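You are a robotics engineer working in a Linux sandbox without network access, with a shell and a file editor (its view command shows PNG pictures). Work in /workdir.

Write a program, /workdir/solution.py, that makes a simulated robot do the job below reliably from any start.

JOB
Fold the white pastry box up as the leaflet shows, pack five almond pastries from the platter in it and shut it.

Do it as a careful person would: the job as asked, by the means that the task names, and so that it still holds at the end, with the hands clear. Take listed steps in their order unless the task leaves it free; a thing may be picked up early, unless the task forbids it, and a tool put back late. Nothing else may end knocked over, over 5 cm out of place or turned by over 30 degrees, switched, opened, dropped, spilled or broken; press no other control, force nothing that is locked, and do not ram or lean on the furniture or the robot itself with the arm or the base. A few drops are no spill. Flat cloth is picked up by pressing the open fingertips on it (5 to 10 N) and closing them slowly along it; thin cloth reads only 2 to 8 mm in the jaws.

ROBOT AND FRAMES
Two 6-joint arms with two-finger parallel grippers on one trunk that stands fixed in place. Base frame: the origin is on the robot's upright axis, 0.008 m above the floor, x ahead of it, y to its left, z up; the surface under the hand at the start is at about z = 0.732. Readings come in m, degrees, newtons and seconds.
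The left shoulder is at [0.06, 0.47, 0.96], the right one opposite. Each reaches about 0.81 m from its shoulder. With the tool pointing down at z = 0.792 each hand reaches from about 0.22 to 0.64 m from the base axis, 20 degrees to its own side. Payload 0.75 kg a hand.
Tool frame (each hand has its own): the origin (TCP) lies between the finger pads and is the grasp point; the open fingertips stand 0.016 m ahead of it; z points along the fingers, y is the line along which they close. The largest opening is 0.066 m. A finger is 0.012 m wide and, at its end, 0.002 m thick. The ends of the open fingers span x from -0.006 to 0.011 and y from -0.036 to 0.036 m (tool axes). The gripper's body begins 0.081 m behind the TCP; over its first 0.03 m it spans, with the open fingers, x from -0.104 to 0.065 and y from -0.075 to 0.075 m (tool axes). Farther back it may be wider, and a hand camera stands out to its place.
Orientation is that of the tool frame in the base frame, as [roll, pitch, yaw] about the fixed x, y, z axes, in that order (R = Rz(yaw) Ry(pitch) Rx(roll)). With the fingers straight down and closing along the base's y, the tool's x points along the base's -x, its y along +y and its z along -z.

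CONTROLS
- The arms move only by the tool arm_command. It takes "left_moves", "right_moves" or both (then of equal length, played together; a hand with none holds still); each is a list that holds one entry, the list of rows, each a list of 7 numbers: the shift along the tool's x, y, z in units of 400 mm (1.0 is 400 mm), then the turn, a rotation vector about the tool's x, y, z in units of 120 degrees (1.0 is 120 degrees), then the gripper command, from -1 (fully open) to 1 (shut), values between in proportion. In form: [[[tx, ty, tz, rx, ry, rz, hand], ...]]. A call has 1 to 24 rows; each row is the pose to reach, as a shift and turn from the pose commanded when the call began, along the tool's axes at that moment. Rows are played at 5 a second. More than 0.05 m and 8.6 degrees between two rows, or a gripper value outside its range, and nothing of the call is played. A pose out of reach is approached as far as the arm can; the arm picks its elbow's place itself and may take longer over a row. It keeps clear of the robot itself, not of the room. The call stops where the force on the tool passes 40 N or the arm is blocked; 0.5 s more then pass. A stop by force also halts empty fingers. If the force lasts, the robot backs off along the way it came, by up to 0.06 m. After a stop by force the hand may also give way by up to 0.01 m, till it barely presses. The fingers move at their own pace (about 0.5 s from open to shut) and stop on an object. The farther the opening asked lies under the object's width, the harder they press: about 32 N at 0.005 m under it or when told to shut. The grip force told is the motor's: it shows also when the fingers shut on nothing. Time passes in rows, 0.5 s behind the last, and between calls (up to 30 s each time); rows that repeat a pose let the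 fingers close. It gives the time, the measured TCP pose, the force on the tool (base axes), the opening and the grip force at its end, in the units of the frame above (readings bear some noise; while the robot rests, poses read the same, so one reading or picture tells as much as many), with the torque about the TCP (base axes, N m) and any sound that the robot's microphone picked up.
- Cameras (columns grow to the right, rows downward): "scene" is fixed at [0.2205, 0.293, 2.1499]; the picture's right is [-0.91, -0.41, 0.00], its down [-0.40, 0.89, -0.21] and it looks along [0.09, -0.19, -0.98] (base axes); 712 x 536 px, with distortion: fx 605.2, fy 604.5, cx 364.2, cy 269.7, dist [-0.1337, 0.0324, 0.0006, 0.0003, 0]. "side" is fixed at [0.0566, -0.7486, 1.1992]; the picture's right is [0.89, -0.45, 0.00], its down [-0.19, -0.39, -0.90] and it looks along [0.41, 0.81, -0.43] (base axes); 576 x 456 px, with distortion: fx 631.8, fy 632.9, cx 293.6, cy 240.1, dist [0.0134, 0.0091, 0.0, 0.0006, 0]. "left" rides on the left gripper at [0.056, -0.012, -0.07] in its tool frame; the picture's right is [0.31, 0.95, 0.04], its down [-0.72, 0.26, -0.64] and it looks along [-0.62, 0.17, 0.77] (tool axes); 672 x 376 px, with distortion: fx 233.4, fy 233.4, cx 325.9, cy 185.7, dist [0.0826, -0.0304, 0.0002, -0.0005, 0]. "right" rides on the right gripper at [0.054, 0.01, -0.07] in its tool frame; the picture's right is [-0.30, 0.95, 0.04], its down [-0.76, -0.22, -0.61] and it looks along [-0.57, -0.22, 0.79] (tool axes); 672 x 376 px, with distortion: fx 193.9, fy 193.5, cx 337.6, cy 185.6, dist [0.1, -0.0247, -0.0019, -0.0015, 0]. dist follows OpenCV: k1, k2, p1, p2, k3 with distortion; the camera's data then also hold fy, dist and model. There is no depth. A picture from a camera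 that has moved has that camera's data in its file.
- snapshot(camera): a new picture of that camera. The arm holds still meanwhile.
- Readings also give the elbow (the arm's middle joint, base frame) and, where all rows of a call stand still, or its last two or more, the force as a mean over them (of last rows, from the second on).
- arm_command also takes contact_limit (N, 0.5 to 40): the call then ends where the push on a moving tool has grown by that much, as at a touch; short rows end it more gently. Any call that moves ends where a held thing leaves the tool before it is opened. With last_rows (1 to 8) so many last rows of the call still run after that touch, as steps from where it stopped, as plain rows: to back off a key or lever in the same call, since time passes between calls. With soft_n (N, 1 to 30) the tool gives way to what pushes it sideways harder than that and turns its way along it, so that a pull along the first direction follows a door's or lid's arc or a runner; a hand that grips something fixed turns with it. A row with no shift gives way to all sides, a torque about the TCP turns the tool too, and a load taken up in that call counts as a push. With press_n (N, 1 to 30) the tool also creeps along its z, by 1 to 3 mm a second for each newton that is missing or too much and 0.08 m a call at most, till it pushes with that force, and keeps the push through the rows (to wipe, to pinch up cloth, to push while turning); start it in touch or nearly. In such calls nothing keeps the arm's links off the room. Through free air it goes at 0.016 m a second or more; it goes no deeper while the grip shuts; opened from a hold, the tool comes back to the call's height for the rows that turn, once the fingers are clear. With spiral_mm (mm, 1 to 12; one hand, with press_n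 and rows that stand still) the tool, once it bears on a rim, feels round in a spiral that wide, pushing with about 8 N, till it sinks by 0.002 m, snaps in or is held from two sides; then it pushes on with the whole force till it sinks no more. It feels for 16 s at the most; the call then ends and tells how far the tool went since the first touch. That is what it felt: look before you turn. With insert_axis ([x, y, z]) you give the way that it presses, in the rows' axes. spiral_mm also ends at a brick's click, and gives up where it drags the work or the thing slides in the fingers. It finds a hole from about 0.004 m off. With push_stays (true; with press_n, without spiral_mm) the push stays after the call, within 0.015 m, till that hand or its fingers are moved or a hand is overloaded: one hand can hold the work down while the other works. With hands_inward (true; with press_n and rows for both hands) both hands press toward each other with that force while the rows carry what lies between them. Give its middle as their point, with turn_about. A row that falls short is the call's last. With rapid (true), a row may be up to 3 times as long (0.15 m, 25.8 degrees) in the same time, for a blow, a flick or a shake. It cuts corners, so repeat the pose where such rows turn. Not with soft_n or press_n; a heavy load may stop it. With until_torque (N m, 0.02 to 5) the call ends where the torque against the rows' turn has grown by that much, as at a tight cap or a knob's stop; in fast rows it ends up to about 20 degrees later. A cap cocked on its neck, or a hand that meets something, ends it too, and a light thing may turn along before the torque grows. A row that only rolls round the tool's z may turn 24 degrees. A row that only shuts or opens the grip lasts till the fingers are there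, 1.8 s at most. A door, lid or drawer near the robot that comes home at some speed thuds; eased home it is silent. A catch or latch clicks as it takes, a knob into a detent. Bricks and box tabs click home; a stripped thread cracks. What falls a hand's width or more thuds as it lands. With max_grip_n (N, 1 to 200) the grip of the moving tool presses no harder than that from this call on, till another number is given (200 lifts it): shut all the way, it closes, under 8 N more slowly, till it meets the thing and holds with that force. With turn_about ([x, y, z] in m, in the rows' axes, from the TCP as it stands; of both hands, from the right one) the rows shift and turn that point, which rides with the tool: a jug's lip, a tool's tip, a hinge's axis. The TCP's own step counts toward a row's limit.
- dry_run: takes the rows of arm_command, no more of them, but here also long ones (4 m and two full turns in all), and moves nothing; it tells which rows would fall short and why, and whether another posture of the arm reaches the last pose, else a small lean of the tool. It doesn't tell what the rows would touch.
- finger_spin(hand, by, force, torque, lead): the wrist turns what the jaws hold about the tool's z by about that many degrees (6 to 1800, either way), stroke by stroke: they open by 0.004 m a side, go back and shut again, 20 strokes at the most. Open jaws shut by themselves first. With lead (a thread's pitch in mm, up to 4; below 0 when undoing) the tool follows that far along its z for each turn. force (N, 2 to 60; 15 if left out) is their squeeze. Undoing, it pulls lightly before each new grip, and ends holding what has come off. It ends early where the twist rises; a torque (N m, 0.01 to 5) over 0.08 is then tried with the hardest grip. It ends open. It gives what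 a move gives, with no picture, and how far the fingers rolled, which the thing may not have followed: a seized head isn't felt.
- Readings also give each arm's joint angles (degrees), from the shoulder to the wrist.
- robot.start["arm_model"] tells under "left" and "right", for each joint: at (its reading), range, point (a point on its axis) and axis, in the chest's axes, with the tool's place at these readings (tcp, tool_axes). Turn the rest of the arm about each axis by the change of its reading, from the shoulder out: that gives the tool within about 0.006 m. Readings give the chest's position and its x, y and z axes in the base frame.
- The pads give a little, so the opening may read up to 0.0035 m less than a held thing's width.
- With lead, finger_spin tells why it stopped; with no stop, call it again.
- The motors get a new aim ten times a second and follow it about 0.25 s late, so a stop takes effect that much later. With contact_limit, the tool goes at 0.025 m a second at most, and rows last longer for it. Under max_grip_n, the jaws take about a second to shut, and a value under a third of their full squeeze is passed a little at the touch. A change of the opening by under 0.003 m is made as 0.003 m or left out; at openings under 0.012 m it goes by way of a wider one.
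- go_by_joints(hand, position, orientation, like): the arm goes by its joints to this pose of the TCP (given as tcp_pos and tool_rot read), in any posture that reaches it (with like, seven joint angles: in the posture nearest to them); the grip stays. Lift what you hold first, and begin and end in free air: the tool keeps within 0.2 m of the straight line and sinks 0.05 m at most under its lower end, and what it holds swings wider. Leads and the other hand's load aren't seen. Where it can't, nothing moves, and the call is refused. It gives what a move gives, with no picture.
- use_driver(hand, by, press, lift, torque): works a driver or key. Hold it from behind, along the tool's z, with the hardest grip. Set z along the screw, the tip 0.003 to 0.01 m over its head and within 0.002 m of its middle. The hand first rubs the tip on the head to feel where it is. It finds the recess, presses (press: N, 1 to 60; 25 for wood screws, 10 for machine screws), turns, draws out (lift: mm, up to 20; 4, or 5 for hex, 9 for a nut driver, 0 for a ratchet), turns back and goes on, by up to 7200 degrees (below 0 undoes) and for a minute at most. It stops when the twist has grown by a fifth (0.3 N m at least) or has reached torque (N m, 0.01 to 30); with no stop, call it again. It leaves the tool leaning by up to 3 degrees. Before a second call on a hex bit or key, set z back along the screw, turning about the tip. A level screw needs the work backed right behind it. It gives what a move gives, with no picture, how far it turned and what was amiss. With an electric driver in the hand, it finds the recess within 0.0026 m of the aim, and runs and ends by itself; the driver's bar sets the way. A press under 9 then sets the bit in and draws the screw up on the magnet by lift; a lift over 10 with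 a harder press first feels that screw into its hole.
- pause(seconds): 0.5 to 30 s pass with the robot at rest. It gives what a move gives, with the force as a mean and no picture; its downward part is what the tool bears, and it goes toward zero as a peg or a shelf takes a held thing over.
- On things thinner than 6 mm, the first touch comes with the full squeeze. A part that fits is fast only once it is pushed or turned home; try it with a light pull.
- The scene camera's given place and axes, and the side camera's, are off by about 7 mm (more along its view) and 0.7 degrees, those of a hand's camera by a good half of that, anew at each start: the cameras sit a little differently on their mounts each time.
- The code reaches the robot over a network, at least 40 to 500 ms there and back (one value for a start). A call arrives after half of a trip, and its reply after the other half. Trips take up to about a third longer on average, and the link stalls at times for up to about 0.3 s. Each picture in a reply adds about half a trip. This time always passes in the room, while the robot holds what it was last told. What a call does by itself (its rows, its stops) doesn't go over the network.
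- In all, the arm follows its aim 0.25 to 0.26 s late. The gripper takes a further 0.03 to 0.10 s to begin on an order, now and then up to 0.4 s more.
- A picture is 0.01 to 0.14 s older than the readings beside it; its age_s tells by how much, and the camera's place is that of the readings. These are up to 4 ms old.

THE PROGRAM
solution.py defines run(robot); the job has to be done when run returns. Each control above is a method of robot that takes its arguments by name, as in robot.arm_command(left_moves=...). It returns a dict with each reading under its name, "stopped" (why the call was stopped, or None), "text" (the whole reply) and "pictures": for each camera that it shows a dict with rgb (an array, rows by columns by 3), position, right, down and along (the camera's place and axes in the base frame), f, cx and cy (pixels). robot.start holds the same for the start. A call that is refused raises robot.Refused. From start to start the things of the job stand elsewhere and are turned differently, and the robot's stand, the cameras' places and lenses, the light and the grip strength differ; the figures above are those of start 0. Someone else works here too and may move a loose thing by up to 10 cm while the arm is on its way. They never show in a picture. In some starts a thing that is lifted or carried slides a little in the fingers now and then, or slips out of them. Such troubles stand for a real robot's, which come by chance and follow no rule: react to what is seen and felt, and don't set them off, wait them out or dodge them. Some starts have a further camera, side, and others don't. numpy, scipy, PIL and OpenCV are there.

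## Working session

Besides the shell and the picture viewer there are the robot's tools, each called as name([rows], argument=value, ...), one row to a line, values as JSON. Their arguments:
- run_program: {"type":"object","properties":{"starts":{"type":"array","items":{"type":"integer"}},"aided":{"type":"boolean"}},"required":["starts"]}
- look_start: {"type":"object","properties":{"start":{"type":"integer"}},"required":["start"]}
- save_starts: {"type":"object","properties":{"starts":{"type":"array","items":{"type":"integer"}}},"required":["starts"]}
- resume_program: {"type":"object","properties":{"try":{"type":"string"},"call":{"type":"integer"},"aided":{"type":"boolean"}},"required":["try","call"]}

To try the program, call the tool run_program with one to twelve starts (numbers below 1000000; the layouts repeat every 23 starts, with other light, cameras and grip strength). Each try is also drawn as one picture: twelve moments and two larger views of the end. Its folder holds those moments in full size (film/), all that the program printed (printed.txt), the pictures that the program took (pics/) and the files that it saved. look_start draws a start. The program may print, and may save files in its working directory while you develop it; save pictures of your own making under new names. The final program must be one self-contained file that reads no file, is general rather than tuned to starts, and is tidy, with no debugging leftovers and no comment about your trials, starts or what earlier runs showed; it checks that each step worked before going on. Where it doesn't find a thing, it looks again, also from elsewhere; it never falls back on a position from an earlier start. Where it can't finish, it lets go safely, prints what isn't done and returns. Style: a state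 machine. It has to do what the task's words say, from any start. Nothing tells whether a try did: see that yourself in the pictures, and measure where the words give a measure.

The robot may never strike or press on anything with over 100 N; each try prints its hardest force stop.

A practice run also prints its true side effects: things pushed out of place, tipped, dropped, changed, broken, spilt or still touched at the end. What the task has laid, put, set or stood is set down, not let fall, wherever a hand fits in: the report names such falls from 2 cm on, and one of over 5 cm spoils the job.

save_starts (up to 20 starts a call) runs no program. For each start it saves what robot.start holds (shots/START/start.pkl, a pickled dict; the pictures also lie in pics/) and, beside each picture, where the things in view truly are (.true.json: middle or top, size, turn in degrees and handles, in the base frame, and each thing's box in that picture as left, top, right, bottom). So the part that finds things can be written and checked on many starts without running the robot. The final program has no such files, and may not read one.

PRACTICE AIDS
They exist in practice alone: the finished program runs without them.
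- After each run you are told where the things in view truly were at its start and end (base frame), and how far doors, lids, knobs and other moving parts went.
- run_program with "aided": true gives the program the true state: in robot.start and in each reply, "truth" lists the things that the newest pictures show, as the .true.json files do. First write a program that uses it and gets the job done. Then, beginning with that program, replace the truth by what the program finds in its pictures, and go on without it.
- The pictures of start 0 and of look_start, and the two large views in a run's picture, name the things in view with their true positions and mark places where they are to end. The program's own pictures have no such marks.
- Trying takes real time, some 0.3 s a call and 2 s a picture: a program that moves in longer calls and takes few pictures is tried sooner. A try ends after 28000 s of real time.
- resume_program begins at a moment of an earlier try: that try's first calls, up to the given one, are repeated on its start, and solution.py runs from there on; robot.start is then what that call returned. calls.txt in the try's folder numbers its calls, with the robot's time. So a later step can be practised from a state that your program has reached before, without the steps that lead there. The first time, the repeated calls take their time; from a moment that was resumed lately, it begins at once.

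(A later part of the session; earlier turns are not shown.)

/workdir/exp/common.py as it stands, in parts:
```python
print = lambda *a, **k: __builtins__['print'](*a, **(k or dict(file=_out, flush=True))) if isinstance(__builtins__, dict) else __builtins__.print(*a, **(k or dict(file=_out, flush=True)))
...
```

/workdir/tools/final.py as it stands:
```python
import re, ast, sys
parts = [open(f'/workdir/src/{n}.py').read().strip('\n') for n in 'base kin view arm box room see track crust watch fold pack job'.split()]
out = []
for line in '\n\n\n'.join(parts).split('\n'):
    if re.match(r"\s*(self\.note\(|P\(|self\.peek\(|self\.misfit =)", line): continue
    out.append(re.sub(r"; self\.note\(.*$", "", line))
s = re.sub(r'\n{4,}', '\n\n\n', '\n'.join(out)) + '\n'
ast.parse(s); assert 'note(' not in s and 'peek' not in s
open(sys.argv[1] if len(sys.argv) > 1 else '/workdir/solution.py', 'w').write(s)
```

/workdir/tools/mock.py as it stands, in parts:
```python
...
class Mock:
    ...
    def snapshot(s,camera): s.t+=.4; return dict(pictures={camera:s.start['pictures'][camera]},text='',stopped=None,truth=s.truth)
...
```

```bash
cd /workdir; for s in 242 252; do echo == $s; sed -n '/>> crease_front/,$p' runs/085_start$s/out.txt | cut -c1-200; done
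```

```text
== 242
342 t736 >> crease_front
347 pinched l-23,-120,33 e2,1,-1 F11,-17,0 g2/33 B376,201,747 9/0 fw=62
348 creased l-19,-135,37 e6,-2,14 F-2,4,29 g12/33 B383,171,747 8/0 fw=91 lfe=113 rfe=113 wt=38
358 see m0.015 d0,3,2 rim-13 inner+12 B374,200,748 6/0 fw=52 lfe=89 rfe=86 wt=20
358 t781 >> crease_front
363 pinched l-24,-118,37 e1,0,1 F4,-7,0 g4/29 B375,196,748 6/0 fw=62 wt=25
364 creased l-27,-132,22 e-2,1,-1 F0,-3,12 g2/33 B374,204,748 5/0 fw=24 iw=8 wt=101
374 see m0.012 d0,1,1 rim-10 inner+10 B372,206,748 7/0 fw=34 iw=2 wt=61
374 t824 >> lock_front
374 t824 >> drag 378,112/13 near side
381 towed l-123,-60,33 e-1,1,1 F-1,1,6 g2/33 B375,117,748 14/0 
390 see m0.010 d0,1,0 rim-7 inner+7  
390 t856 >> lock_front
397 stood r1,-72,54 e1,2,4 F-8,-14,5 g54/0 B376,117,747 14/0 fw=88 rfe=90 wt=68
398 9 5 N 182 r-7,-72,39 e-7,1,-8 F-6,-12,4 g51/0 l-1,46,2 e-1,1,1 F-1,1,18 g40/0  fw=86 iw=5 rs=89 wt=90
399 9 5 N 202 r-7,-70,32 e-7,0,-9 F-7,-19,5 g48/1 l-1,46,2 e-1,1,1 F-2,0,17 g40/0  fw=88 iw=13 wt=98
400 9 5 N 219 r-6,-73,27 e-6,-1,-7 F-12,-28,7 g42/4 l-1,46,2 e-1,1,1 F-1,3,16 g40/0  iw=30
401 9 2 N 233 r-1,-77,21 e-1,0,-3 F9,18,4 g33/3 l0,46,3 e0,1,1 F-2,1,17 g40/1 B376,118,747 14/0 fw=90 iw=44
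   ! 402 stopped in row 4 (right hand): the held thing left the tool; the commanded pose is now the measured one
402 9 0 N 247 r-1,-82,18 e-1,-2,1 F-6,-14,1 g22/27 l0,46,3 e0,1,1 F-2,2,6 g40/0  iw=61 rs=91
403 squeezed r7,-95,20 e7,-7,9 F10,19,-4 g16/24 B386,109,748 15/0 fw=89 iw=78 wt=86
404 home r8,-95,20 e8,-6,12 F-6,-23,17 g19/32 B387,110,747 14/0 fw=91 iw=85 lfe=92 rfe=92 wt=80
405 squeezed r4,-91,20 e4,-3,8 F8,21,-6 g9/33 B384,116,748 13/0 iw=111 lfe=90 rfe=90 wt=69
   ! 406 heard: click, click
406 home r6,-94,19 e6,-6,11 F-7,-22,18 g10/33 B386,114,747 13/0 iw=100 wt=80
407 released r3,-58,38 e3,5,14 F10,23,-4 g66/0 B383,125,748 13/0 iw=99
416 see m0.010 d0,1,1 rim+10 inner-9  
416 t916 >> seat_front
421 top l-1,-85,51 e-1,2,-1 F-5,6,12 g60/0  iw=93 wt=86
422 top l-1,-85,51 e-1,2,-2 F4,-6,31 g60/0 B384,125,748 13/0 iw=87 wt=92
430 see m0.012 d0,2,1  
ended in State.WINGS
== 252
284 t619 >> crease_front
289 pinched l-22,-119,35 e3,2,2 F13,-14,2 g3/28 B409,251,745 0/0 fw=59 wt=3
290 creased l-26,-133,24 e-1,0,1 F6,-4,13 g3/29 B407,258,746 -1/0 fw=26 iw=9 wt=97
300 see m0.010 d0,-1,-1 B404,262,745 0/0 fw=36 iw=1 wt=59
300 t663 >> lock_front
300 t663 >> drag 355,128/20 near side
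306 towed l-172,-131,32 e-1,-1,0 F2,-3,3 g2/34 B352,128,746 20/0 
315 see m0.009 d0,0,0 B352,128,745 20/0 
315 t698 >> lock_front
323 stood r1,-73,53 e1,1,2 F-6,-14,4 g51/1 B353,126,745 21/0 fw=90 rfe=92 wt=68
324 9 5 N 181 r-6,-72,40 e-6,0,-8 F-7,-13,4 g51/0 l-1,46,2 e-1,1,1 F-2,2,17 g40/0  iw=4 rs=89 wt=87
325 9 5 N 201 r-6,-71,32 e-6,-1,-9 F-8,-18,5 g49/1 l-1,46,2 e-1,1,1 F-2,2,17 g40/0  iw=10 wt=98
326 9 6 N 221 r-6,-75,26 e-6,-2,-8 F-10,-29,8 g42/4 l0,46,2 e0,1,1 F-2,3,18 g40/0 B354,126,745 21/0 iw=29
   ! 327 stopped in row 3 (left hand): the force on the tool passed its limit at 40 N (the readings are from after the stop); the commanded pose is now the measured one
While locking the inner wall: stopped in row 3 (left hand): the force on the tool passed its limit at 40 N (the readings are from after the stop); the commanded pose is now the measured one
339 see m0.013 d0,-1,1 B352,130,745 21/0 fw=51 iw=18 rfe=88 wt=60
339 t745 >> lock_front
339 t745 >> drag 318,100/-0 far side
343 towed l74,-11,30 e-3,2,-2 F-6,6,5 g2/33 B312,100,745 0/0 
351 see m0.014 d0,1,0 inner+5  
351 t774 >> lock_front
359 stood r1,-72,49 e1,1,0 F-8,-16,2 g50/2 B313,99,745 0/0 fw=90 rfe=90
360 9 5 N 184 r-3,-75,39 e-3,-3,-6 F-7,-14,3 g50/0 l0,47,2 e0,2,1 F1,2,17 g40/0  fw=83 iw=22 wt=80
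361 9 8 N 200 r-3,-71,34 e-3,-2,-6 F-7,-18,2 g47/0 l0,47,2 e0,2,1 F1,2,17 g40/0  fw=90 iw=24 wt=85
362 9 9 N 216 r-3,-73,29 e-3,-1,-5 F-12,-28,4 g43/3 l0,47,2 e0,2,1 F1,2,18 g40/0  iw=31 wt=93
363 9 6 N 221 r-2,-76,29 e-2,0,4 F6,10,10 g37/9 l0,48,2 e0,3,1 F2,4,17 g40/0  iw=34 lfe=92 wt=95
364 9 6 N 222 r-2,-76,29 e-2,1,6 F3,4,10 g35/11 l0,48,2 e0,3,1 F1,4,18 g40/0 B313,100,745 0/0 
365 12 5 N 230 r-1,-79,26 e-1,-1,5 F4,5,11 g31/7 l0,48,2 e0,3,1 F0,4,19 g40/0 B314,100,745 0/0 iw=41 wt=98
366 9 5 N 233 r-1,-80,27 e-1,0,8 F5,8,13 g28/10 l0,48,2 e0,3,1 F1,5,20 g40/0 B314,100,745 1/0 iw=44
367 12 4 N 238 r-1,-81,27 e-1,-1,9 F4,6,14 g25/12 l1,48,2 e1,3,0 F1,6,20 g40/0  iw=49 rfe=91
368 9 4 N 241 r0,-82,26 e0,-1,11 F0,0,12 g23/12 l1,48,2 e1,3,0 F0,5,20 g40/0  iw=52
369 12 3 N 246 r0,-83,26 e0,-1,11 F-5,-14,12 g20/14 l1,48,2 e1,3,0 F1,6,19 g40/0  iw=58
370 squeezed r0,-85,27 e0,3,16 F5,15,10 g16/21  fw=89 iw=63 lfe=90 rfe=90 wt=96
371 home r1,-84,25 e1,4,17 F-12,-22,29 g19/30  fw=90 iw=69 wt=90
372 squeezed r1,-86,26 e1,2,14 F2,13,6 g14/33  fw=89 iw=82 wt=83
373 home r1,-85,24 e1,3,16 F-12,-25,29 g17/33  fw=91 iw=88 lfe=92 rfe=92 wt=78
374 low r-2,-83,3 e-2,-4,-2 F6,12,7 g27/0  fw=88 iw=79 lfe=90 rfe=90 wt=83
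   ! 375 stopped in row 2 (left hand): the force on the tool passed its limit at 40 N (the readings are from after the stop); the commanded pose is now the measured one
While locking the inner wall: stopped in row 2 (left hand): the force on the tool passed its limit at 40 N (the readings are from after the stop); the commanded pose is now the measured one
388 see m0.013 d0,1,-1 B316,94,745 0/0 fw=52 iw=51 rfe=88 wt=59
ended in State.LOCK
```

```bash
cd /workdir && cat > solution.py <<'E'
def run(robot):
    s = robot.start
    print({k: v for k, v in s.items() if k.startswith(("left_", "right_")) and "elbow" not in k})
    seen = {}
    for c in ("scene", "left", "right", "side"):
        try:
            for t in robot.snapshot(camera=c).get("truth", []):
                if "box" in t["name"]: seen[t["name"][17:]] = t.get("now", (t.get("centre"), t.get("yaw")))
        except Exception as e:
            print(c, e)
    print(seen)
E
```

```text
(no output)
```

resume_program(try="084_start242", call=367, aided=true)

```text
start 242: the program ran to its end; ended at 810 s after 4 calls; force stops 0; side effects: pillow box is still touched; pillow box roll is still touched; picture: runs/086_start242/film.png
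truly, at the start (base frame, m): white pastry box middle [0.369, 0.103, 0.747], turned 9.0 degrees; almond pastry middle [0.47, -0.23, 0.761], turned 87.0 degrees; white pastry box inside top [0.368, 0.105, 0.749], turned 9.0 degrees; almond pastry middle [0.529, -0.21, 0.761], turned -78.0 degrees; almond pastry middle [0.34, -0.235, 0.761], turned -82.0 degrees; almond pastry middle [0.394, -0.228, 0.761], turned -76.0 degrees; almond pastry middle [0.591, -0.154, 0.761], turned 109.0 degrees; white pastry box front wall middle [0.387, -0.012, 0.747], turned to -0.0 degrees (shut 90.0, open 0.0); white pastry box wall top middle [0.392, -0.039, 0.747], turned to -0.0 degrees (shut 90.0, open 0.0); white pastry box inner wall middle [0.396, -0.066, 0.747], turned to -0.0 degrees (shut 90.0, open 0.0); white pastry box left front ear middle [0.253, -0.035, 0.747], turned to -0.0 degrees (shut 90.0, open 0.0); platter middle [0.463, -0.215, 0.751], turned 109.0 degrees; white pastry box left side middle [0.234, 0.081, 0.747], turned to 0.0 degrees (shut 90.0, open 0.0); white pastry box right front ear middle [0.522, 0.009, 0.747], turned to -0.0 degrees (shut 90.0, open 0.0); white pastry box right side middle [0.503, 0.125, 0.747], turned to 0.0 degrees (shut 90.0, open 0.0); white pastry box back wall middle [0.35, 0.218, 0.747], turned to -0.0 degrees (shut 90.0, open 0.0)
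truly, at the end (base frame, m): white pastry box middle [0.365, 0.095, 0.747], turned 1.0 degrees; almond pastry middle [0.47, -0.23, 0.761], turned 87.0 degrees; white pastry box inside top [0.365, 0.097, 0.749], turned 1.0 degrees; almond pastry middle [0.529, -0.21, 0.761], turned -78.0 degrees; almond pastry middle [0.34, -0.235, 0.761], turned -82.0 degrees; almond pastry middle [0.394, -0.228, 0.761], turned -76.0 degrees; almond pastry middle [0.591, -0.154, 0.761], turned 109.0 degrees; white pastry box inner wall middle [0.366, 0.022, 0.803], turned to 1.4 degrees (shut 90.0, open 0.0); white pastry box wall top middle [0.367, -0.004, 0.796], turned to 86.8 degrees (shut 90.0, open 0.0); white pastry box front wall middle [0.367, -0.002, 0.772], turned to 77.0 degrees (shut 90.0, open 0.0); white pastry box back wall middle [0.363, 0.211, 0.748], turned to 0.0 degrees (shut 90.0, open 0.0); white pastry box left back ear middle [0.28, 0.183, 0.772], turned to 87.4 degrees (shut 90.0, open 0.0); white pastry box right back ear middle [0.449, 0.186, 0.773], turned to 86.9 degrees (shut 90.0, open 0.0); white pastry box left side middle [0.253, 0.093, 0.772], turned to 89.8 degrees (shut 90.0, open 0.0); white pastry box right side middle [0.478, 0.097, 0.772], turned to 86.8 degrees (shut 90.0, open 0.0); white pastry box lid middle [0.361, 0.322, 0.748], turned to -0.0 degrees (shut 90.0, open 0.0)
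truly, parts that move: white pastry box front wall turns from 90 (shut) to 0 (open) degrees: -0 at the start, -1 to 90.6 on the way, 77 at the end; white pastry box wall top turns from 90 (shut) to 0 (open) degrees: -0 at the start, -0.1 to 86.8 on the way, 86.8 at the end; white pastry box inner wall turns from 90 (shut) to 0 (open) degrees: -0 at the start, -0 to 9.7 on the way, 1.4 at the end; white pastry box left front ear turns from 90 (shut) to 0 (open) degrees: -0 at the start, -72.9 to 153.4 on the way, 91.5 at the end; white pastry box left side turns from 90 (shut) to 0 (open) degrees: 0 at the start, 0 to 160.7 on the way, 89.8 at the end; white pastry box right front ear turns from 90 (shut) to 0 (open) degrees: -0 at the start, -73.7 to 141.2 on the way, 88.2 at the end; white pastry box right side turns from 90 (shut) to 0 (open) degrees: 0 at the start, 0 to 160.9 on the way, 86.8 at the end; white pastry box back wall turns from 90 (shut) to 0 (open) degrees: -0 at the start, -9.6 to 1.2 on the way, 0 at the end
{'left_tcp_pos': [0.3579, 0.1515, 0.761], 'left_tool_rot': [179.9, -34.1, -92.2], 'left_ft_force': [0.3, 3.6, 15.7], 'left_torque': [-0.17, 0.3, -0.31], 'left_finger_gap': 0.04, 'left_finger_force': 0.3, 'left_joint angles': [34.3, 32.1, 0.0, 116.5, 69.6, 30.5, 60.5], 'right_tcp_pos': [0.3626, 0.0188, 0.8241], 'right_tool_rot': [157.9, 11.0, 178.0], 'right_ft_force': [-11.6, -18.3, 32.4], 'right_torque': [-0.42, 0.19, -0.05], 'right_finger_gap': 0.0493, 'right_finger_force': 0.0, 'right_joint angles': [57.5, 38.6, 0.0, 81.8, 3.8, 35.3, 54.7]}
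{'': ([0.365, 0.095, 0.747], 1.0), 'inside': (None, 1.0), 'inner wall': 1.4, 'wall top': 86.6, 'front wall': 77.1, 'back wall': 0.0, 'left back ear': 87.4, 'right back ear': 86.9, 'right front ear': 88.2, 'left front ear': 91.5, 'left side': 89.8, 'right side': 86.8, 'lid': -0.0}
```

resume_program(try="084_start242", call=362, aided=true)

```text
start 242: the program ran to its end; ended at 802 s after 4 calls; force stops 0; side effects: pillow box is still touched; pillow box roll is still touched; picture: runs/087_start242/film.png
truly, at the start (base frame, m): white pastry box middle [0.369, 0.103, 0.747], turned 9.0 degrees; almond pastry middle [0.47, -0.23, 0.761], turned 87.0 degrees; white pastry box inside top [0.368, 0.105, 0.749], turned 9.0 degrees; almond pastry middle [0.529, -0.21, 0.761], turned -78.0 degrees; almond pastry middle [0.34, -0.235, 0.761], turned -82.0 degrees; almond pastry middle [0.394, -0.228, 0.761], turned -76.0 degrees; almond pastry middle [0.591, -0.154, 0.761], turned 109.0 degrees; white pastry box front wall middle [0.387, -0.012, 0.747], turned to -0.0 degrees (shut 90.0, open 0.0); white pastry box wall top middle [0.392, -0.039, 0.747], turned to -0.0 degrees (shut 90.0, open 0.0); white pastry box inner wall middle [0.396, -0.066, 0.747], turned to -0.0 degrees (shut 90.0, open 0.0); white pastry box left front ear middle [0.253, -0.035, 0.747], turned to -0.0 degrees (shut 90.0, open 0.0); platter middle [0.463, -0.215, 0.751], turned 109.0 degrees; white pastry box left side middle [0.234, 0.081, 0.747], turned to 0.0 degrees (shut 90.0, open 0.0); white pastry box right front ear middle [0.522, 0.009, 0.747], turned to -0.0 degrees (shut 90.0, open 0.0); white pastry box right side middle [0.503, 0.125, 0.747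], turned to 0.0 degrees (shut 90.0, open 0.0); white pastry box back wall middle [0.35, 0.218, 0.747], turned to -0.0 degrees (shut 90.0, open 0.0)
truly, at the end (base frame, m): white pastry box middle [0.365, 0.095, 0.747], turned 1.0 degrees; almond pastry middle [0.47, -0.23, 0.761], turned 87.0 degrees; white pastry box inside top [0.365, 0.097, 0.749], turned 1.0 degrees; almond pastry middle [0.529, -0.21, 0.761], turned -78.0 degrees; almond pastry middle [0.34, -0.235, 0.761], turned -82.0 degrees; almond pastry middle [0.394, -0.228, 0.761], turned -76.0 degrees; almond pastry middle [0.591, -0.154, 0.761], turned 109.0 degrees; white pastry box inner wall middle [0.366, 0.03, 0.813], turned to 1.4 degrees (shut 90.0, open 0.0); white pastry box wall top middle [0.366, 0.007, 0.798], turned to 57.1 degrees (shut 90.0, open 0.0); white pastry box back wall middle [0.363, 0.211, 0.748], turned to 0.0 degrees (shut 90.0, open 0.0); white pastry box front wall middle [0.366, 0.003, 0.772], turned to 90.6 degrees (shut 90.0, open 0.0); white pastry box left back ear middle [0.28, 0.183, 0.772], turned to 87.4 degrees (shut 90.0, open 0.0); white pastry box right back ear middle [0.449, 0.186, 0.774], turned to 86.9 degrees (shut 90.0, open 0.0); white pastry box left side middle [0.253, 0.093, 0.772], turned to 89.8 degrees (shut 90.0, open 0.0); white pastry box right side middle [0.478, 0.097, 0.772], turned to 86.7 degrees (shut 90.0, open 0.0); white pastry box lid middle [0.361, 0.322, 0.748], turned to -0.0 degrees (shut 90.0, open 0.0)
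truly, parts that move: white pastry box front wall turns from 90 (shut) to 0 (open) degrees: -0 at the start, -1 to 90.6 on the way, 90.6 at the end; white pastry box wall top turns from 90 (shut) to 0 (open) degrees: -0 at the start, -0.1 to 81.9 on the way, 57.1 at the end; white pastry box inner wall turns from 90 (shut) to 0 (open) degrees: -0 at the start, -0 to 9.7 on the way, 1.4 at the end; white pastry box left front ear turns from 90 (shut) to 0 (open) degrees: -0 at the start, -72.9 to 153.4 on the way, 92.4 at the end; white pastry box left side turns from 90 (shut) to 0 (open) degrees: 0 at the start, 0 to 160.7 on the way, 89.8 at the end; white pastry box right front ear turns from 90 (shut) to 0 (open) degrees: -0 at the start, -73.7 to 141.2 on the way, 92.6 at the end; white pastry box right side turns from 90 (shut) to 0 (open) degrees: 0 at the start, 0 to 160.9 on the way, 86.7 at the end; white pastry box back wall turns from 90 (shut) to 0 (open) degrees: -0 at the start, -9.6 to 1.2 on the way, 0 at the end
{'left_tcp_pos': [0.3578, 0.1515, 0.761], 'left_tool_rot': [179.9, -34.1, -92.2], 'left_ft_force': [-0.1, 4.0, 16.6], 'left_torque': [-0.11, 0.24, -0.27], 'left_finger_gap': 0.04, 'left_finger_force': 0.3, 'left_joint angles': [34.3, 32.1, 0.0, 116.5, 69.5, 30.5, 60.5], 'right_tcp_pos': [0.361, 0.0252, 0.8301], 'right_tool_rot': [146.1, 10.2, 175.8], 'right_ft_force': [-9.3, -13.0, 12.4], 'right_torque': [-0.13, 0.07, -0.16], 'right_finger_gap': 0.053, 'right_finger_force': 0.0, 'right_joint angles': [55.7, 35.9, 0.0, 89.8, 24.3, 22.0, 36.7]}
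{'': ([0.365, 0.095, 0.747], 1.0), 'inside': (None, 1.0), 'inner wall': 1.4, 'wall top': 57.1, 'back wall': 0.0, 'front wall': 90.6, 'left back ear': 87.4, 'right back ear': 86.9, 'right front ear': 92.6, 'left front ear': 92.4, 'left side': 89.8, 'right side': 86.7, 'lid': -0.0}
```

```bash
cd /workdir && cat src/box.py | head -120; grep -h "stood" runs/07[1-9]*/out.txt runs/08[0-5]*/out.txt | sed 's/B[0-9].*\/0//' | cut -c1-110 | awk 'NR<=90'
```

```text
PASTRIES = 5
CARD = 0.003
HALF = CARD / 2
FOOT = (0, -0.0931, -HALF)
LOCKED = {"front": 90, "rim": 90, "inner": 90, "near front ear": 90, "far front ear": 90}
SPRUNG = {"front": 52, "rim": 53, "inner": 57}
SHUT = {"back": 90, "lid": 90, "flap": 88}
AJAR = {"back": 50, "lid": 38, "flap": 55}


def mirrored(half):
    return half + [(-x, y) for x, y in half[::-1]]


def blank():
    """The die-cut blank: name -> (parent, hinge point, outward direction, outline), flat, in mm.

    x runs from the near side to the far side, y from the front wall to the lid.
    """
    parts = {
        "floor": (None, (0, 0), (0, 1), mirrored([(111.5, -91.6), (111.5, 91.6)])),
        "front": ("floor", (0, -91.6), (0, -1), mirrored([(111.5, -140.8), (111.5, -91.6)])),
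        "rim": ("front", (0, -140.8), (0, -1), mirrored([(109.2, -147.5), (109.2, -140.8)])),
        "inner": ("rim", (0, -147.5), (0, -1),
                  mirrored([(45, -195.1), (45, -198.2), (78, -198.2), (78, -195.1), (106.4, -195.1), (108.9, -147.5)])),
        "back": ("floor", (0, 91.6), (0, 1), mirrored([(111.5, 91.6), (111.5, 140.8)])),
        "lid": ("back", (0, 140.8), (0, 1), mirrored([(107.5, 140.8), (107.5, 314)])),
        "flap": ("lid", (0, 314), (0, 1), mirrored([(102.7, 314), (91, 355.3)])),
    }
    for side, s in (("near", -1), ("far", 1)):
        for name, parent, hinge, out, outline in (
                ("side", "floor", (111.5, 0), (1, 0), [(111.5, -88.2), (161.1, -88.2), (161.1, 88.2), (111.5, 88.2)]),
                ("front ear", side + " side", (136.8, -88.2), (0, -1),
                 [(113.8, -148.6), (149, -148.6), (159.2, -130), (159.2, -88.2), (113.8, -88.2)]),
                ("back ear", side + " side", (136.8, 88.2), (0, 1),
                 [(113.8, 88.2), (159.2, 88.2), (159.2, 126), (149, 144.4), (113.8, 144.4)]),
                ("wing", "lid", (106.6, 227.5), (1, 0),
                 [(106.6, 146), (118, 149.5), (128, 158), (138.2, 171.9), (148.5, 191.2), (148.5, 291.7),
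                  (106.6, 307.8)])):
            parts[f"{side} {name}"] = (parent, (s * hinge[0], hinge[1]), (s * out[0], out[1]),
                                       [(s * x, y) for x, y in outline][::s])
    return parts


def straddle(H, inner, tilt, gap, along=0.0):
    """Fingers across a crease H: the inner fingertip at (y, z) = inner, the closing line raised by tilt."""
    y, z = vec(0, cos(tilt), sin(tilt)), vec(0, sin(tilt), -cos(tilt))
    return H @ frame(tool_axes(z, y), vec(along, *inner) + y * gap / 2)


class Panel:
    """A stiff part of the blank. Its frame: x along its crease, y across the panel, z to the box's inside."""

    def __init__(self, parent, hinge, out, outline):
        self.parent = parent
        self.flat = frame(tool_axes(UP, vec(*out, 0)), vec(*hinge, 0) / 1000)
        self.outline = apply(inv(self.flat), np.c_[outline, np.zeros(len(outline))] / 1000)
        self.length = self.outline[:, 1].max()
        self.middle = self.outline[self.outline[:, 1] > self.length - 0.001, 0].mean()
        marks, ways = [], []
        for a, b in zip(self.outline, np.roll(self.outline, -1, 0)):
            count = int(np.linalg.norm(b - a) / 0.004)
            marks.extend(np.linspace(a, b, count + 1)[1:-1])
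            ways.extend([unit(b - a)] * (count - 1))
        self.marks, self.ways = np.array(marks), np.array(ways)


PANELS = {name: Panel(*data) for name, data in blank().items()}


class Box:
    """Where the box's floor is and how far each crease is bent."""

    LINKS = [(list(PANELS).index(panel.parent), inv(PANELS[panel.parent].flat) @ panel.flat)
             for panel in PANELS.values() if panel.parent]

    def __init__(self, pose, angles=None):
        self.pose = pose
        self.angles = {name: 0.0 for name in PANELS} | (angles or {})

    def frames(self):
        frames = frame(turn((1, 0, 0), list(self.angles.values())))
        frames[0] = self.pose
        for k, (parent, link) in enumerate(self.LINKS, 1):
            frames[k] = frames[parent] @ link @ frames[k]
        return frames

    def panel(self, name):
        return self.frames()[list(PANELS).index(name)]

    def crease(self, name):
        """The frame that the panel would have if its own crease were flat."""
        return self.bent({name: 0}).panel(name)

    def astride(self, name, height, along=0.0):
        """Fingers astride a standing panel, their tips `height` from its crease."""
        angle = self.angles[name]
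        return straddle(self.crease(name), (height * cos(angle), height * sin(angle)), angle - 90, 0, along)

    @property
    def locked(self):
        return self.angles["front"] + self.angles["rim"] + self.angles["inner"] > 255

    @property
    def tipped(self):
        return self.pose[2, 1] > 0.05

    @property
    def reversed(self):
        """Whether the lid lies to the robot's right."""
        return self.pose[1, 1] < 0

    @property
    def standing_sides(self):
        return [name for name in ("near side", "far side") if self.angles[name] > 55]

    def bent(self, angles):
        return Box(self.pose, self.angles | angles)
379 stood r1,-72,53 e1,2,3 F-6,-12,4 g52/0  
357 stood r1,-72,53 e1,2,2 F-7,-13,4 g51/1  
332 stood r1,-71,52 e1,2,2 F-8,-14,4 g54/1  
457 stood r1,-72,53 e1,2,2 F-6,-11,4 g53/0  
333 stood r0,-72,54 e0,2,3 F-7,-13,4 g54/1  
378 stood r1,-72,43 e1,1,0 F-10,-20,3 g48/1  
371 stood r1,-72,52 e1,2,1 F-7,-13,3 g54/1  
395 stood r-1,-72,51 e-1,1,0 F-7,-14,3 g54/1  
341 stood r1,-73,52 e1,0,2 F-7,-16,5 g52/2  
376 stood r0,-73,49 e0,0,0 F-8,-16,2 g50/1  
396 stood r1,-72,53 e1,1,2 F-7,-13,4 g52/0  
355 stood r1,-71,53 e1,2,3 F-11,-14,5 g52/1  
374 stood r1,-71,54 e1,2,3 F-6,-11,4 g54/0  
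355 stood r0,-72,53 e0,2,3 F-9,-14,5 g54/0  
352 stood r1,-71,53 e1,2,3 F-6,-13,4 g54/0  
345 stood r1,-71,53 e1,3,3 F-6,-13,5 g53/1  
386 stood r1,-72,46 e1,1,0 F-4,-16,4 g50/2  
337 stood r2,-72,56 e2,2,5 F-9,-15,6 g54/1  
369 stood r2,-72,52 e2,2,1 F-9,-16,4 g52/2  
344 stood r1,-72,53 e1,2,3 F-7,-14,5 g52/0  
383 stood r1,-72,54 e1,1,4 F-7,-14,4 g53/0  
372 stood r2,-72,54 e2,2,3 F-6,-13,5 g54/1  
394 stood r2,-72,54 e2,2,3 F-7,-15,6 g54/1  
418 stood r1,-73,51 e1,1,0 F-7,-15,3 g54/2  
363 stood r2,-72,53 e2,2,2 F-7,-12,4 g54/1  
470 stood r1,-72,54 e1,2,4 F-6,-14,5 g53/0  
364 stood r1,-72,52 e1,1,2 F-7,-15,4 g53/1  
388 stood r1,-73,52 e1,0,2 F-7,-14,4 g52/1  
423 stood r1,-74,50 e1,-1,-1 F-7,-12,3 g50/0  
359 stood r0,-71,53 e0,2,2 F-10,-15,6 g51/1  
397 stood r2,-72,53 e2,1,3 F-6,-11,4 g52/1  
391 stood r1,-73,52 e1,1,2 F-2,-9,4 g52/1  
324 stood r1,-72,53 e1,2,3 F-7,-14,3 g54/0  
366 stood r0,-71,54 e0,2,3 F-6,-13,4 g53/0  
322 stood r1,-72,52 e1,1,2 F-8,-14,4 g51/1  
411 stood r0,-71,53 e0,2,2 F-6,-12,6 g52/0  
354 stood r1,-73,53 e1,1,2 F-7,-14,3 g52/1  
377 stood r0,-71,53 e0,2,2 F-8,-14,3 g52/0  
342 stood r2,-72,54 e2,2,4 F-6,-13,4 g53/0  
336 stood r2,-72,54 e2,2,3 F-6,-10,4 g51/1  
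480 stood r1,-72,53 e1,2,2 F-6,-10,4 g53/0  
503 stood r1,-72,52 e1,1,1 F-6,-12,3 g53/1  
381 stood r2,-72,54 e2,1,3 F-8,-14,4 g52/1  
365 stood r1,-72,53 e1,2,3 F-6,-12,3 g53/1  
401 stood r0,-74,49 e0,-1,0 F-8,-12,3 g50/2  
379 stood r1,-72,53 e1,1,2 F-7,-15,4 g54/1  
361 stood r1,-72,53 e1,1,2 F-9,-14,5 g51/1  
359 stood r1,-73,52 e1,0,2 F-7,-14,2 g52/1  
415 stood r1,-72,53 e1,2,2 F-7,-12,3 g52/1  
401 stood r0,-71,53 e0,2,2 F-5,-12,4 g53/0  
363 stood r2,-73,53 e2,1,2 F-8,-14,4 g52/1  
401 stood r1,-71,54 e1,2,3 F-6,-11,4 g52/0  
397 stood r1,-72,54 e1,2,4 F-8,-14,5 g54/0  fw=88 rfe=90 wt=68
364 stood r2,-72,53 e2,2,2 F-7,-11,3 g54/1  fw=89 rfe=90 wt=70
356 stood r1,-72,53 e1,2,3 F-7,-13,4 g51/1  fw=90 rfe=91 wt=68
323 stood r1,-73,53 e1,1,2 F-6,-14,4 g51/1  fw=90 rfe=92 wt=68
359 stood r1,-72,49 e1,1,0 F-8,-16,2 g50/2  fw=90 rfe=90
```

```bash
cd /workdir && python3 tools/final.py; grep -H "" runs/084_start{243,247,252}/printed.txt | cut -c1-150; for f in runs/07[1-9]*/out.txt runs/08[0-3]*/out.txt; do grep -H -B4 "While locking the inner wall: stopped" $f | cut -c6-190 | grep -v "   ! "; done | head -90
```

```text
runs/084_start243/printed.txt:While locking the inner wall: stopped in row 3 (left hand): the force on the tool passed its limit at 40 N (the readings
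runs/084_start247/printed.txt:While locking the inner wall: stopped in row 2 (left hand): the force on the tool passed its limit at 40 N (the readings
runs/084_start252/printed.txt:While locking the inner wall: stopped in row 3 (left hand): the force on the tool passed its limit at 40 N (the readings
runs/084_start252/printed.txt:While locking the inner wall: stopped in row 9 (right hand): the force on the tool passed its limit at 40 N (the reading
071_start46/out.txt-463 squeezed r-1,-84,20 e-1,4,8 F7,24,-1 g19/22  
071_start46/out.txt-464 home r-1,-85,19 e-1,4,10 F-9,-17,25 g22/28  
071_start46/out.txt-465 squeezed r0,-89,18 e0,0,7 F2,15,2 g9/28  
071_start46/out.txt:While locking the inner wall: stopped in row 9 (right hand): the force on the tool passed its limit at 40 N (the readings are from after the stop); the commanded pos
071_start49/out.txt-372 9 5 N 181 r-7,-72,40 e-7,0,-8 F-7,-14,4 g51/0 l-3,47,2 e-3,2,1 F-9,4,20 g40/0  
071_start49/out.txt-373 9 5 N 199 r-6,-70,33 e-6,0,-8 F-8,-17,5 g48/0 l-3,47,2 e-3,2,1 F-8,5,20 g40/0  
071_start49/out.txt-374 9 5 N 218 r-6,-73,27 e-6,-1,-8 F-10,-27,7 g43/3 l-3,47,2 e-3,2,1 F-7,5,21 g40/0  
071_start49/out.txt:While locking the inner wall: stopped in row 2 (left hand): the force on the tool passed its limit at 40 N (the readings are from after the stop); the commanded pose
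071_start51/out.txt-343 9 6 N 198 r-6,-71,34 e-6,-1,-8 F-7,-19,4 g48/0 l0,47,2 e0,2,0 F-1,2,16 g40/1  
071_start51/out.txt-344 9 7 N 217 r-6,-74,28 e-6,-2,-7 F-10,-30,6 g44/4 l0,47,2 e0,2,0 F-1,2,16 g40/0  
071_start51/out.txt-345 9 8 N 223 r-3,-76,27 e-3,0,3 F-13,-34,13 g37/13 l1,48,2 e1,3,0 F-1,5,18 g40/0  
071_start51/out.txt:While locking the inner wall: stopped in row 4 (left hand): the force on the tool passed its limit at 40 N (the readings are from after the stop); the commanded pose
074_start71/out.txt-347 9 5 N 201 r-7,-71,33 e-7,-1,-8 F-6,-15,4 g48/0 l0,46,4 e0,1,2 F-3,1,17 g40/0  
074_start71/out.txt-348 9 5 N 219 r-6,-74,27 e-6,-2,-7 F-9,-22,7 g42/4 l0,46,4 e0,1,2 F-4,1,18 g40/0  
074_start71/out.txt-349 9 6 N 230 r-3,-77,23 e-3,0,-1 F5,5,9 g34/10 l0,47,4 e0,2,2 F-4,4,20 g40/0  
074_start71/out.txt:While locking the inner wall: stopped in row 3 (left hand): the force on the tool passed its limit at 40 N (the readings are from after the stop); the commanded pose
074_start80/out.txt-393 see m0.010 B388,105 15 front=90 rim=90 inner=90 nfe=90 fs=91 ffe=90
074_start80/out.txt-393 t903 >> seat_front
074_start80/out.txt-398 top l0,-86,52 e0,0,-1 F12,-15,16 g60/0  
074_start80/out.txt:While locking the inner wall: stopped in row 9 (left hand): the force on the tool passed its limit at 40 N (the readings are from after the stop); the commanded pose
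074_start80/out.txt-408 see m0.013 B388,105 15
074_start80/out.txt-408 t936 >> seat_front
074_start80/out.txt-413 top l2,-84,52 e2,3,-1 F4,-4,13 g60/0  
074_start80/out.txt:While locking the inner wall: stopped in row 10 (left hand): the force on the tool passed its limit at 40 N (the readings are from after the stop); the commanded pos
074_start81/out.txt-395 9 5 N 182 r-7,-73,39 e-7,0,-8 F-4,-10,4 g50/0 l-2,48,1 e-2,3,0 F-3,2,16 g40/0  
074_start81/out.txt-396 9 5 N 201 r-6,-71,32 e-6,-1,-9 F-7,-20,6 g48/1 l-2,48,1 e-2,3,0 F-2,1,16 g40/0  
074_start81/out.txt-397 9 6 N 221 r-6,-74,26 e-6,-2,-8 F-11,-30,6 g43/4 l-1,48,2 e-1,3,0 F-2,2,16 g40/0  
074_start81/out.txt:While locking the inner wall: stopped in row 2 (left hand): the force on the tool passed its limit at 40 N (the readings are from after the stop); the commanded pose
075_start101/out.txt-389 9 5 N 182 r-6,-74,39 e-6,-1,-8 F-6,-12,4 g51/1 l-1,47,2 e-1,2,0 F-6,3,19 g40/0  
075_start101/out.txt-390 9 6 N 202 r-6,-71,32 e-6,-1,-9 F-8,-20,5 g49/2 l-1,47,2 e-1,2,0 F-6,5,20 g40/0  
075_start101/out.txt-391 9 8 N 221 r-5,-75,25 e-5,-2,-8 F-12,-31,6 g43/5 l-1,48,2 e-1,3,0 F-6,6,20 g40/0  
075_start101/out.txt:While locking the inner wall: stopped in row 2 (left hand): the force on the tool passed its limit at 40 N (the readings are from after the stop); the commanded pos
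075_start97/out.txt-350 squeezed r1,-84,26 e1,4,14 F2,18,5 g16/32  
075_start97/out.txt-351 home r2,-84,25 e2,4,17 F-11,-22,28 g19/33  
075_start97/out.txt-352 squeezed r2,-87,25 e2,1,14 F2,16,6 g11/23  
075_start97/out.txt:While locking the inner wall: stopped in row 9 (right hand): the force on the tool passed its limit at 40 N (the readings are from after the stop); the commanded pos

075_start97/out.txt-392 see m0.009 B363,131 18
075_start97/out.txt-392 t798 >> seat_front
075_start97/out.txt-397 top l0,-86,54 e0,1,1 F2,-2,14 g60/0  
075_start97/out.txt:While locking the inner wall: stopped in row 10 (left hand): the force on the tool passed its limit at 40 N (the readings are from after the stop); the commanded pos
082_start230/out.txt-481 9 5 N 181 r-5,-73,40 e-5,-1,-8 F-4,-10,4 g51/0 l-2,47,3 e-2,2,1 F-8,4,21 g40/0  
082_start230/out.txt-482 9 6 N 199 r-6,-72,34 e-6,-1,-7 F-8,-16,6 g48/0 l-2,47,3 e-2,2,1 F-7,5,20 g40/0  
082_start230/out.txt-483 9 7 N 216 r-6,-73,28 e-6,-1,-7 F-10,-25,5 g44/4 l-1,48,3 e-1,3,1 F-7,4,20 g40/0  
082_start230/out.txt:While locking the inner wall: stopped in row 3 (left hand): the force on the tool passed its limit at 40 N (the readings are from after the stop); the commanded pos

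082_start230/out.txt-509 squeezed r-2,-83,19 e-2,5,8 F2,17,0 g19/24  
082_start230/out.txt-510 home r-2,-83,18 e-2,5,10 F-12,-19,25 g22/24  
082_start230/out.txt-511 squeezed r-1,-88,18 e-1,1,6 F3,15,3 g10/22  
082_start230/out.txt:While locking the inner wall: stopped in row 10 (right hand): the force on the tool passed its limit at 40 N (the readings are from after the stop); the commanded p
082_start231/out.txt-392 squeezed r3,-84,28 e3,4,17 F8,19,0 g16/22  
082_start231/out.txt-393 home r2,-84,27 e2,5,18 F-11,-20,21 g18/30  
082_start231/out.txt-394 squeezed r3,-87,28 e3,2,17 F7,16,3 g9/28  
082_start231/out.txt:While locking the inner wall: stopped in row 9 (right hand): the force on the tool passed its limit at 40 N (the readings are from after the stop); the commanded po
082_start232/out.txt-367 9 6 N 199 r-6,-71,34 e-6,-1,-7 F-7,-18,4 g48/1 l1,47,3 e1,2,2 F-3,3,18 g40/0  
082_start232/out.txt-368 9 6 N 216 r-5,-73,29 e-5,-1,-6 F-10,-25,7 g44/7 l1,47,3 e1,2,2 F-2,4,18 g40/1  
082_start232/out.txt-369 9 7 N 225 r-3,-76,26 e-3,0,0 F-3,-11,14 g36/14 l1,47,3 e1,2,1 F-2,5,20 g40/0  
082_start232/out.txt:While locking the inner wall: stopped in row 2 (left hand): the force on the tool passed its limit at 40 N (the readings are from after the stop); the commanded pos

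082_start232/out.txt-410 squeezed r1,-83,26 e1,5,14 F8,17,5 g16/31  
082_start232/out.txt-411 home r1,-83,24 e1,5,16 F-12,-17,27 g20/33  
082_start232/out.txt-412 squeezed r1,-87,25 e1,2,13 F8,13,8 g9/32  
082_start232/out.txt:While locking the inner wall: stopped in row 10 (right hand): the force on the tool passed its limit at 40 N (the readings are from after the stop); the commanded p
```

```bash
cd /workdir && for f in runs/07[1-9]*/out.txt runs/08[0-5]*/out.txt; do n=$(grep -c " stood " $f); c=$(grep -c ">> crease_front" $f); [ $n -gt 0 ] && echo -n "$(echo $f | sed 's/runs.//;s/start//;s/.out.txt//'):$c/$n "; done; echo; grep -h " creased " runs/07[1-9]*/out.txt runs/08[0-5]*/out.txt | sed 's/B[0-9].*\/0//' | awk '{print $4,$5,$6}' | tr '\n' ';'
```

```text
071_36:1/1 071_42:1/1 071_45:1/1 071_46:2/1 071_47:1/2 071_49:1/2 071_51:1/2 071_55:1/1 071_56:1/1 071_57:1/1 074_111:1/1 074_112:1/1 074_71:1/2 074_73:1/1 074_75:1/1 074_76:1/1 074_77:2/1 074_80:1/1 074_81:1/2 074_82:1/1 074_83:1/1 074_91:1/1 075_101:1/2 075_102:1/1 075_107:1/1 075_108:2/1 075_114:1/1 075_135:1/1 075_71:1/1 075_92:2/1 075_93:2/1 075_95:1/1 075_97:1/1 075_99:1/1 082_230:2/2 082_231:1/1 082_232:1/2 082_233:1/1 082_234:1/1 082_235:1/1 082_238:1/1 082_239:1/1 082_240:1/1 082_241:1/1 085_242:2/1 085_243:1/1 085_247:1/1 085_252:1/2 
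e-2,1,-2 F3,-4,12 g2/28;e0,0,2 F3,-4,13 g2/33;e1,0,1 F5,-6,10 g3/26;e-2,1,-1 F3,-4,11 g2/28;e-4,2,-3 F2,-4,10 g2/22;e-1,0,-1 F5,-4,10 g3/20;e-1,-1,1 F2,-4,12 g2/33;e1,-1,3 F6,-6,12 g2/33;e-1,0,2 F3,-4,14 g3/33;e-2,0,-1 F2,-6,10 g2/27;e-3,1,-2 F2,-3,10 g3/24;e-1,0,-2 F3,-4,11 g2/21;e0,-1,2 F3,-6,12 g2/32;e-1,-1,1 F4,-4,12 g3/30;e-2,0,-1 F4,-6,11 g2/34;e-1,-1,1 F3,-4,11 g2/28;e-2,1,-1 F3,-4,10 g3/21;e-5,3,-5 F1,-2,11 g2/33;e-1,1,1 F4,-4,12 g3/33;e-2,1,-3 F4,-5,8 g2/23;e-3,1,-3 F3,-2,11 g2/28;e0,-1,1 F6,-5,11 g2/33;e-1,-1,0 F2,-6,11 g2/30;e-2,0,0 F3,-4,11 g2/33;e-2,1,-1 F3,-3,9 g3/21;e-1,1,0 F3,-4,13 g2/33;e-3,1,-2 F3,-2,10 g3/24;e-1,0,0 F4,-3,12 g2/33;e-1,-1,0 F2,-5,13 g2/33;e-2,2,-2 F2,-3,11 g3/33;e-4,3,-4 F2,-1,10 g3/28;e-1,0,0 F4,-4,12 g3/25;e-1,-1,0 F4,-5,12 g3/28;e0,0,1 F2,-2,12 g2/33;e-1,1,0 F5,-4,11 g3/24;e-2,1,-1 F3,-3,13 g3/33;e-2,0,0 F3,-5,10 g2/33;e-3,1,-3 F5,-6,7 g2/25;e-3,2,-2 F0,0,11 g3/33;e-1,0,-1 F5,-4,11 g2/34;e-2,1,-1 F3,-4,10 g3/23;e-1,-1,1 F6,-5,12 g2/33;e-3,3,-4 F3,-4,10 g2/33;e-1,-1,0 F4,-4,11 g3/30;e6,-2,14 F-2,4,29 g12/33;e-2,1,-1 F0,-3,12 g2/33;e-1,1,-1 F3,-3,12 g2/27;e-4,3,-5 F-1,0,11 g3/32;e-1,0,1 F6,-4,13 g3/29;# NOTES (keep up to date)
```

```bash
cd /workdir
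cat > /tmp/probe.py <<'E'
def run(robot):
    s = robot.start
    print(s["text"])
    seen = {}
    for c in ("scene", "left", "right", "side"):
        try:
            for t in robot.snapshot(camera=c).get("truth", []):
                if "box" in t["name"]: seen[t["name"][17:]] = t.get("now", (t.get("centre"), t.get("yaw")))
        except Exception as e:
            print(c, e)
    print(seen)
E
cp /tmp/probe.py solution.py
```

```text
(no output)
```

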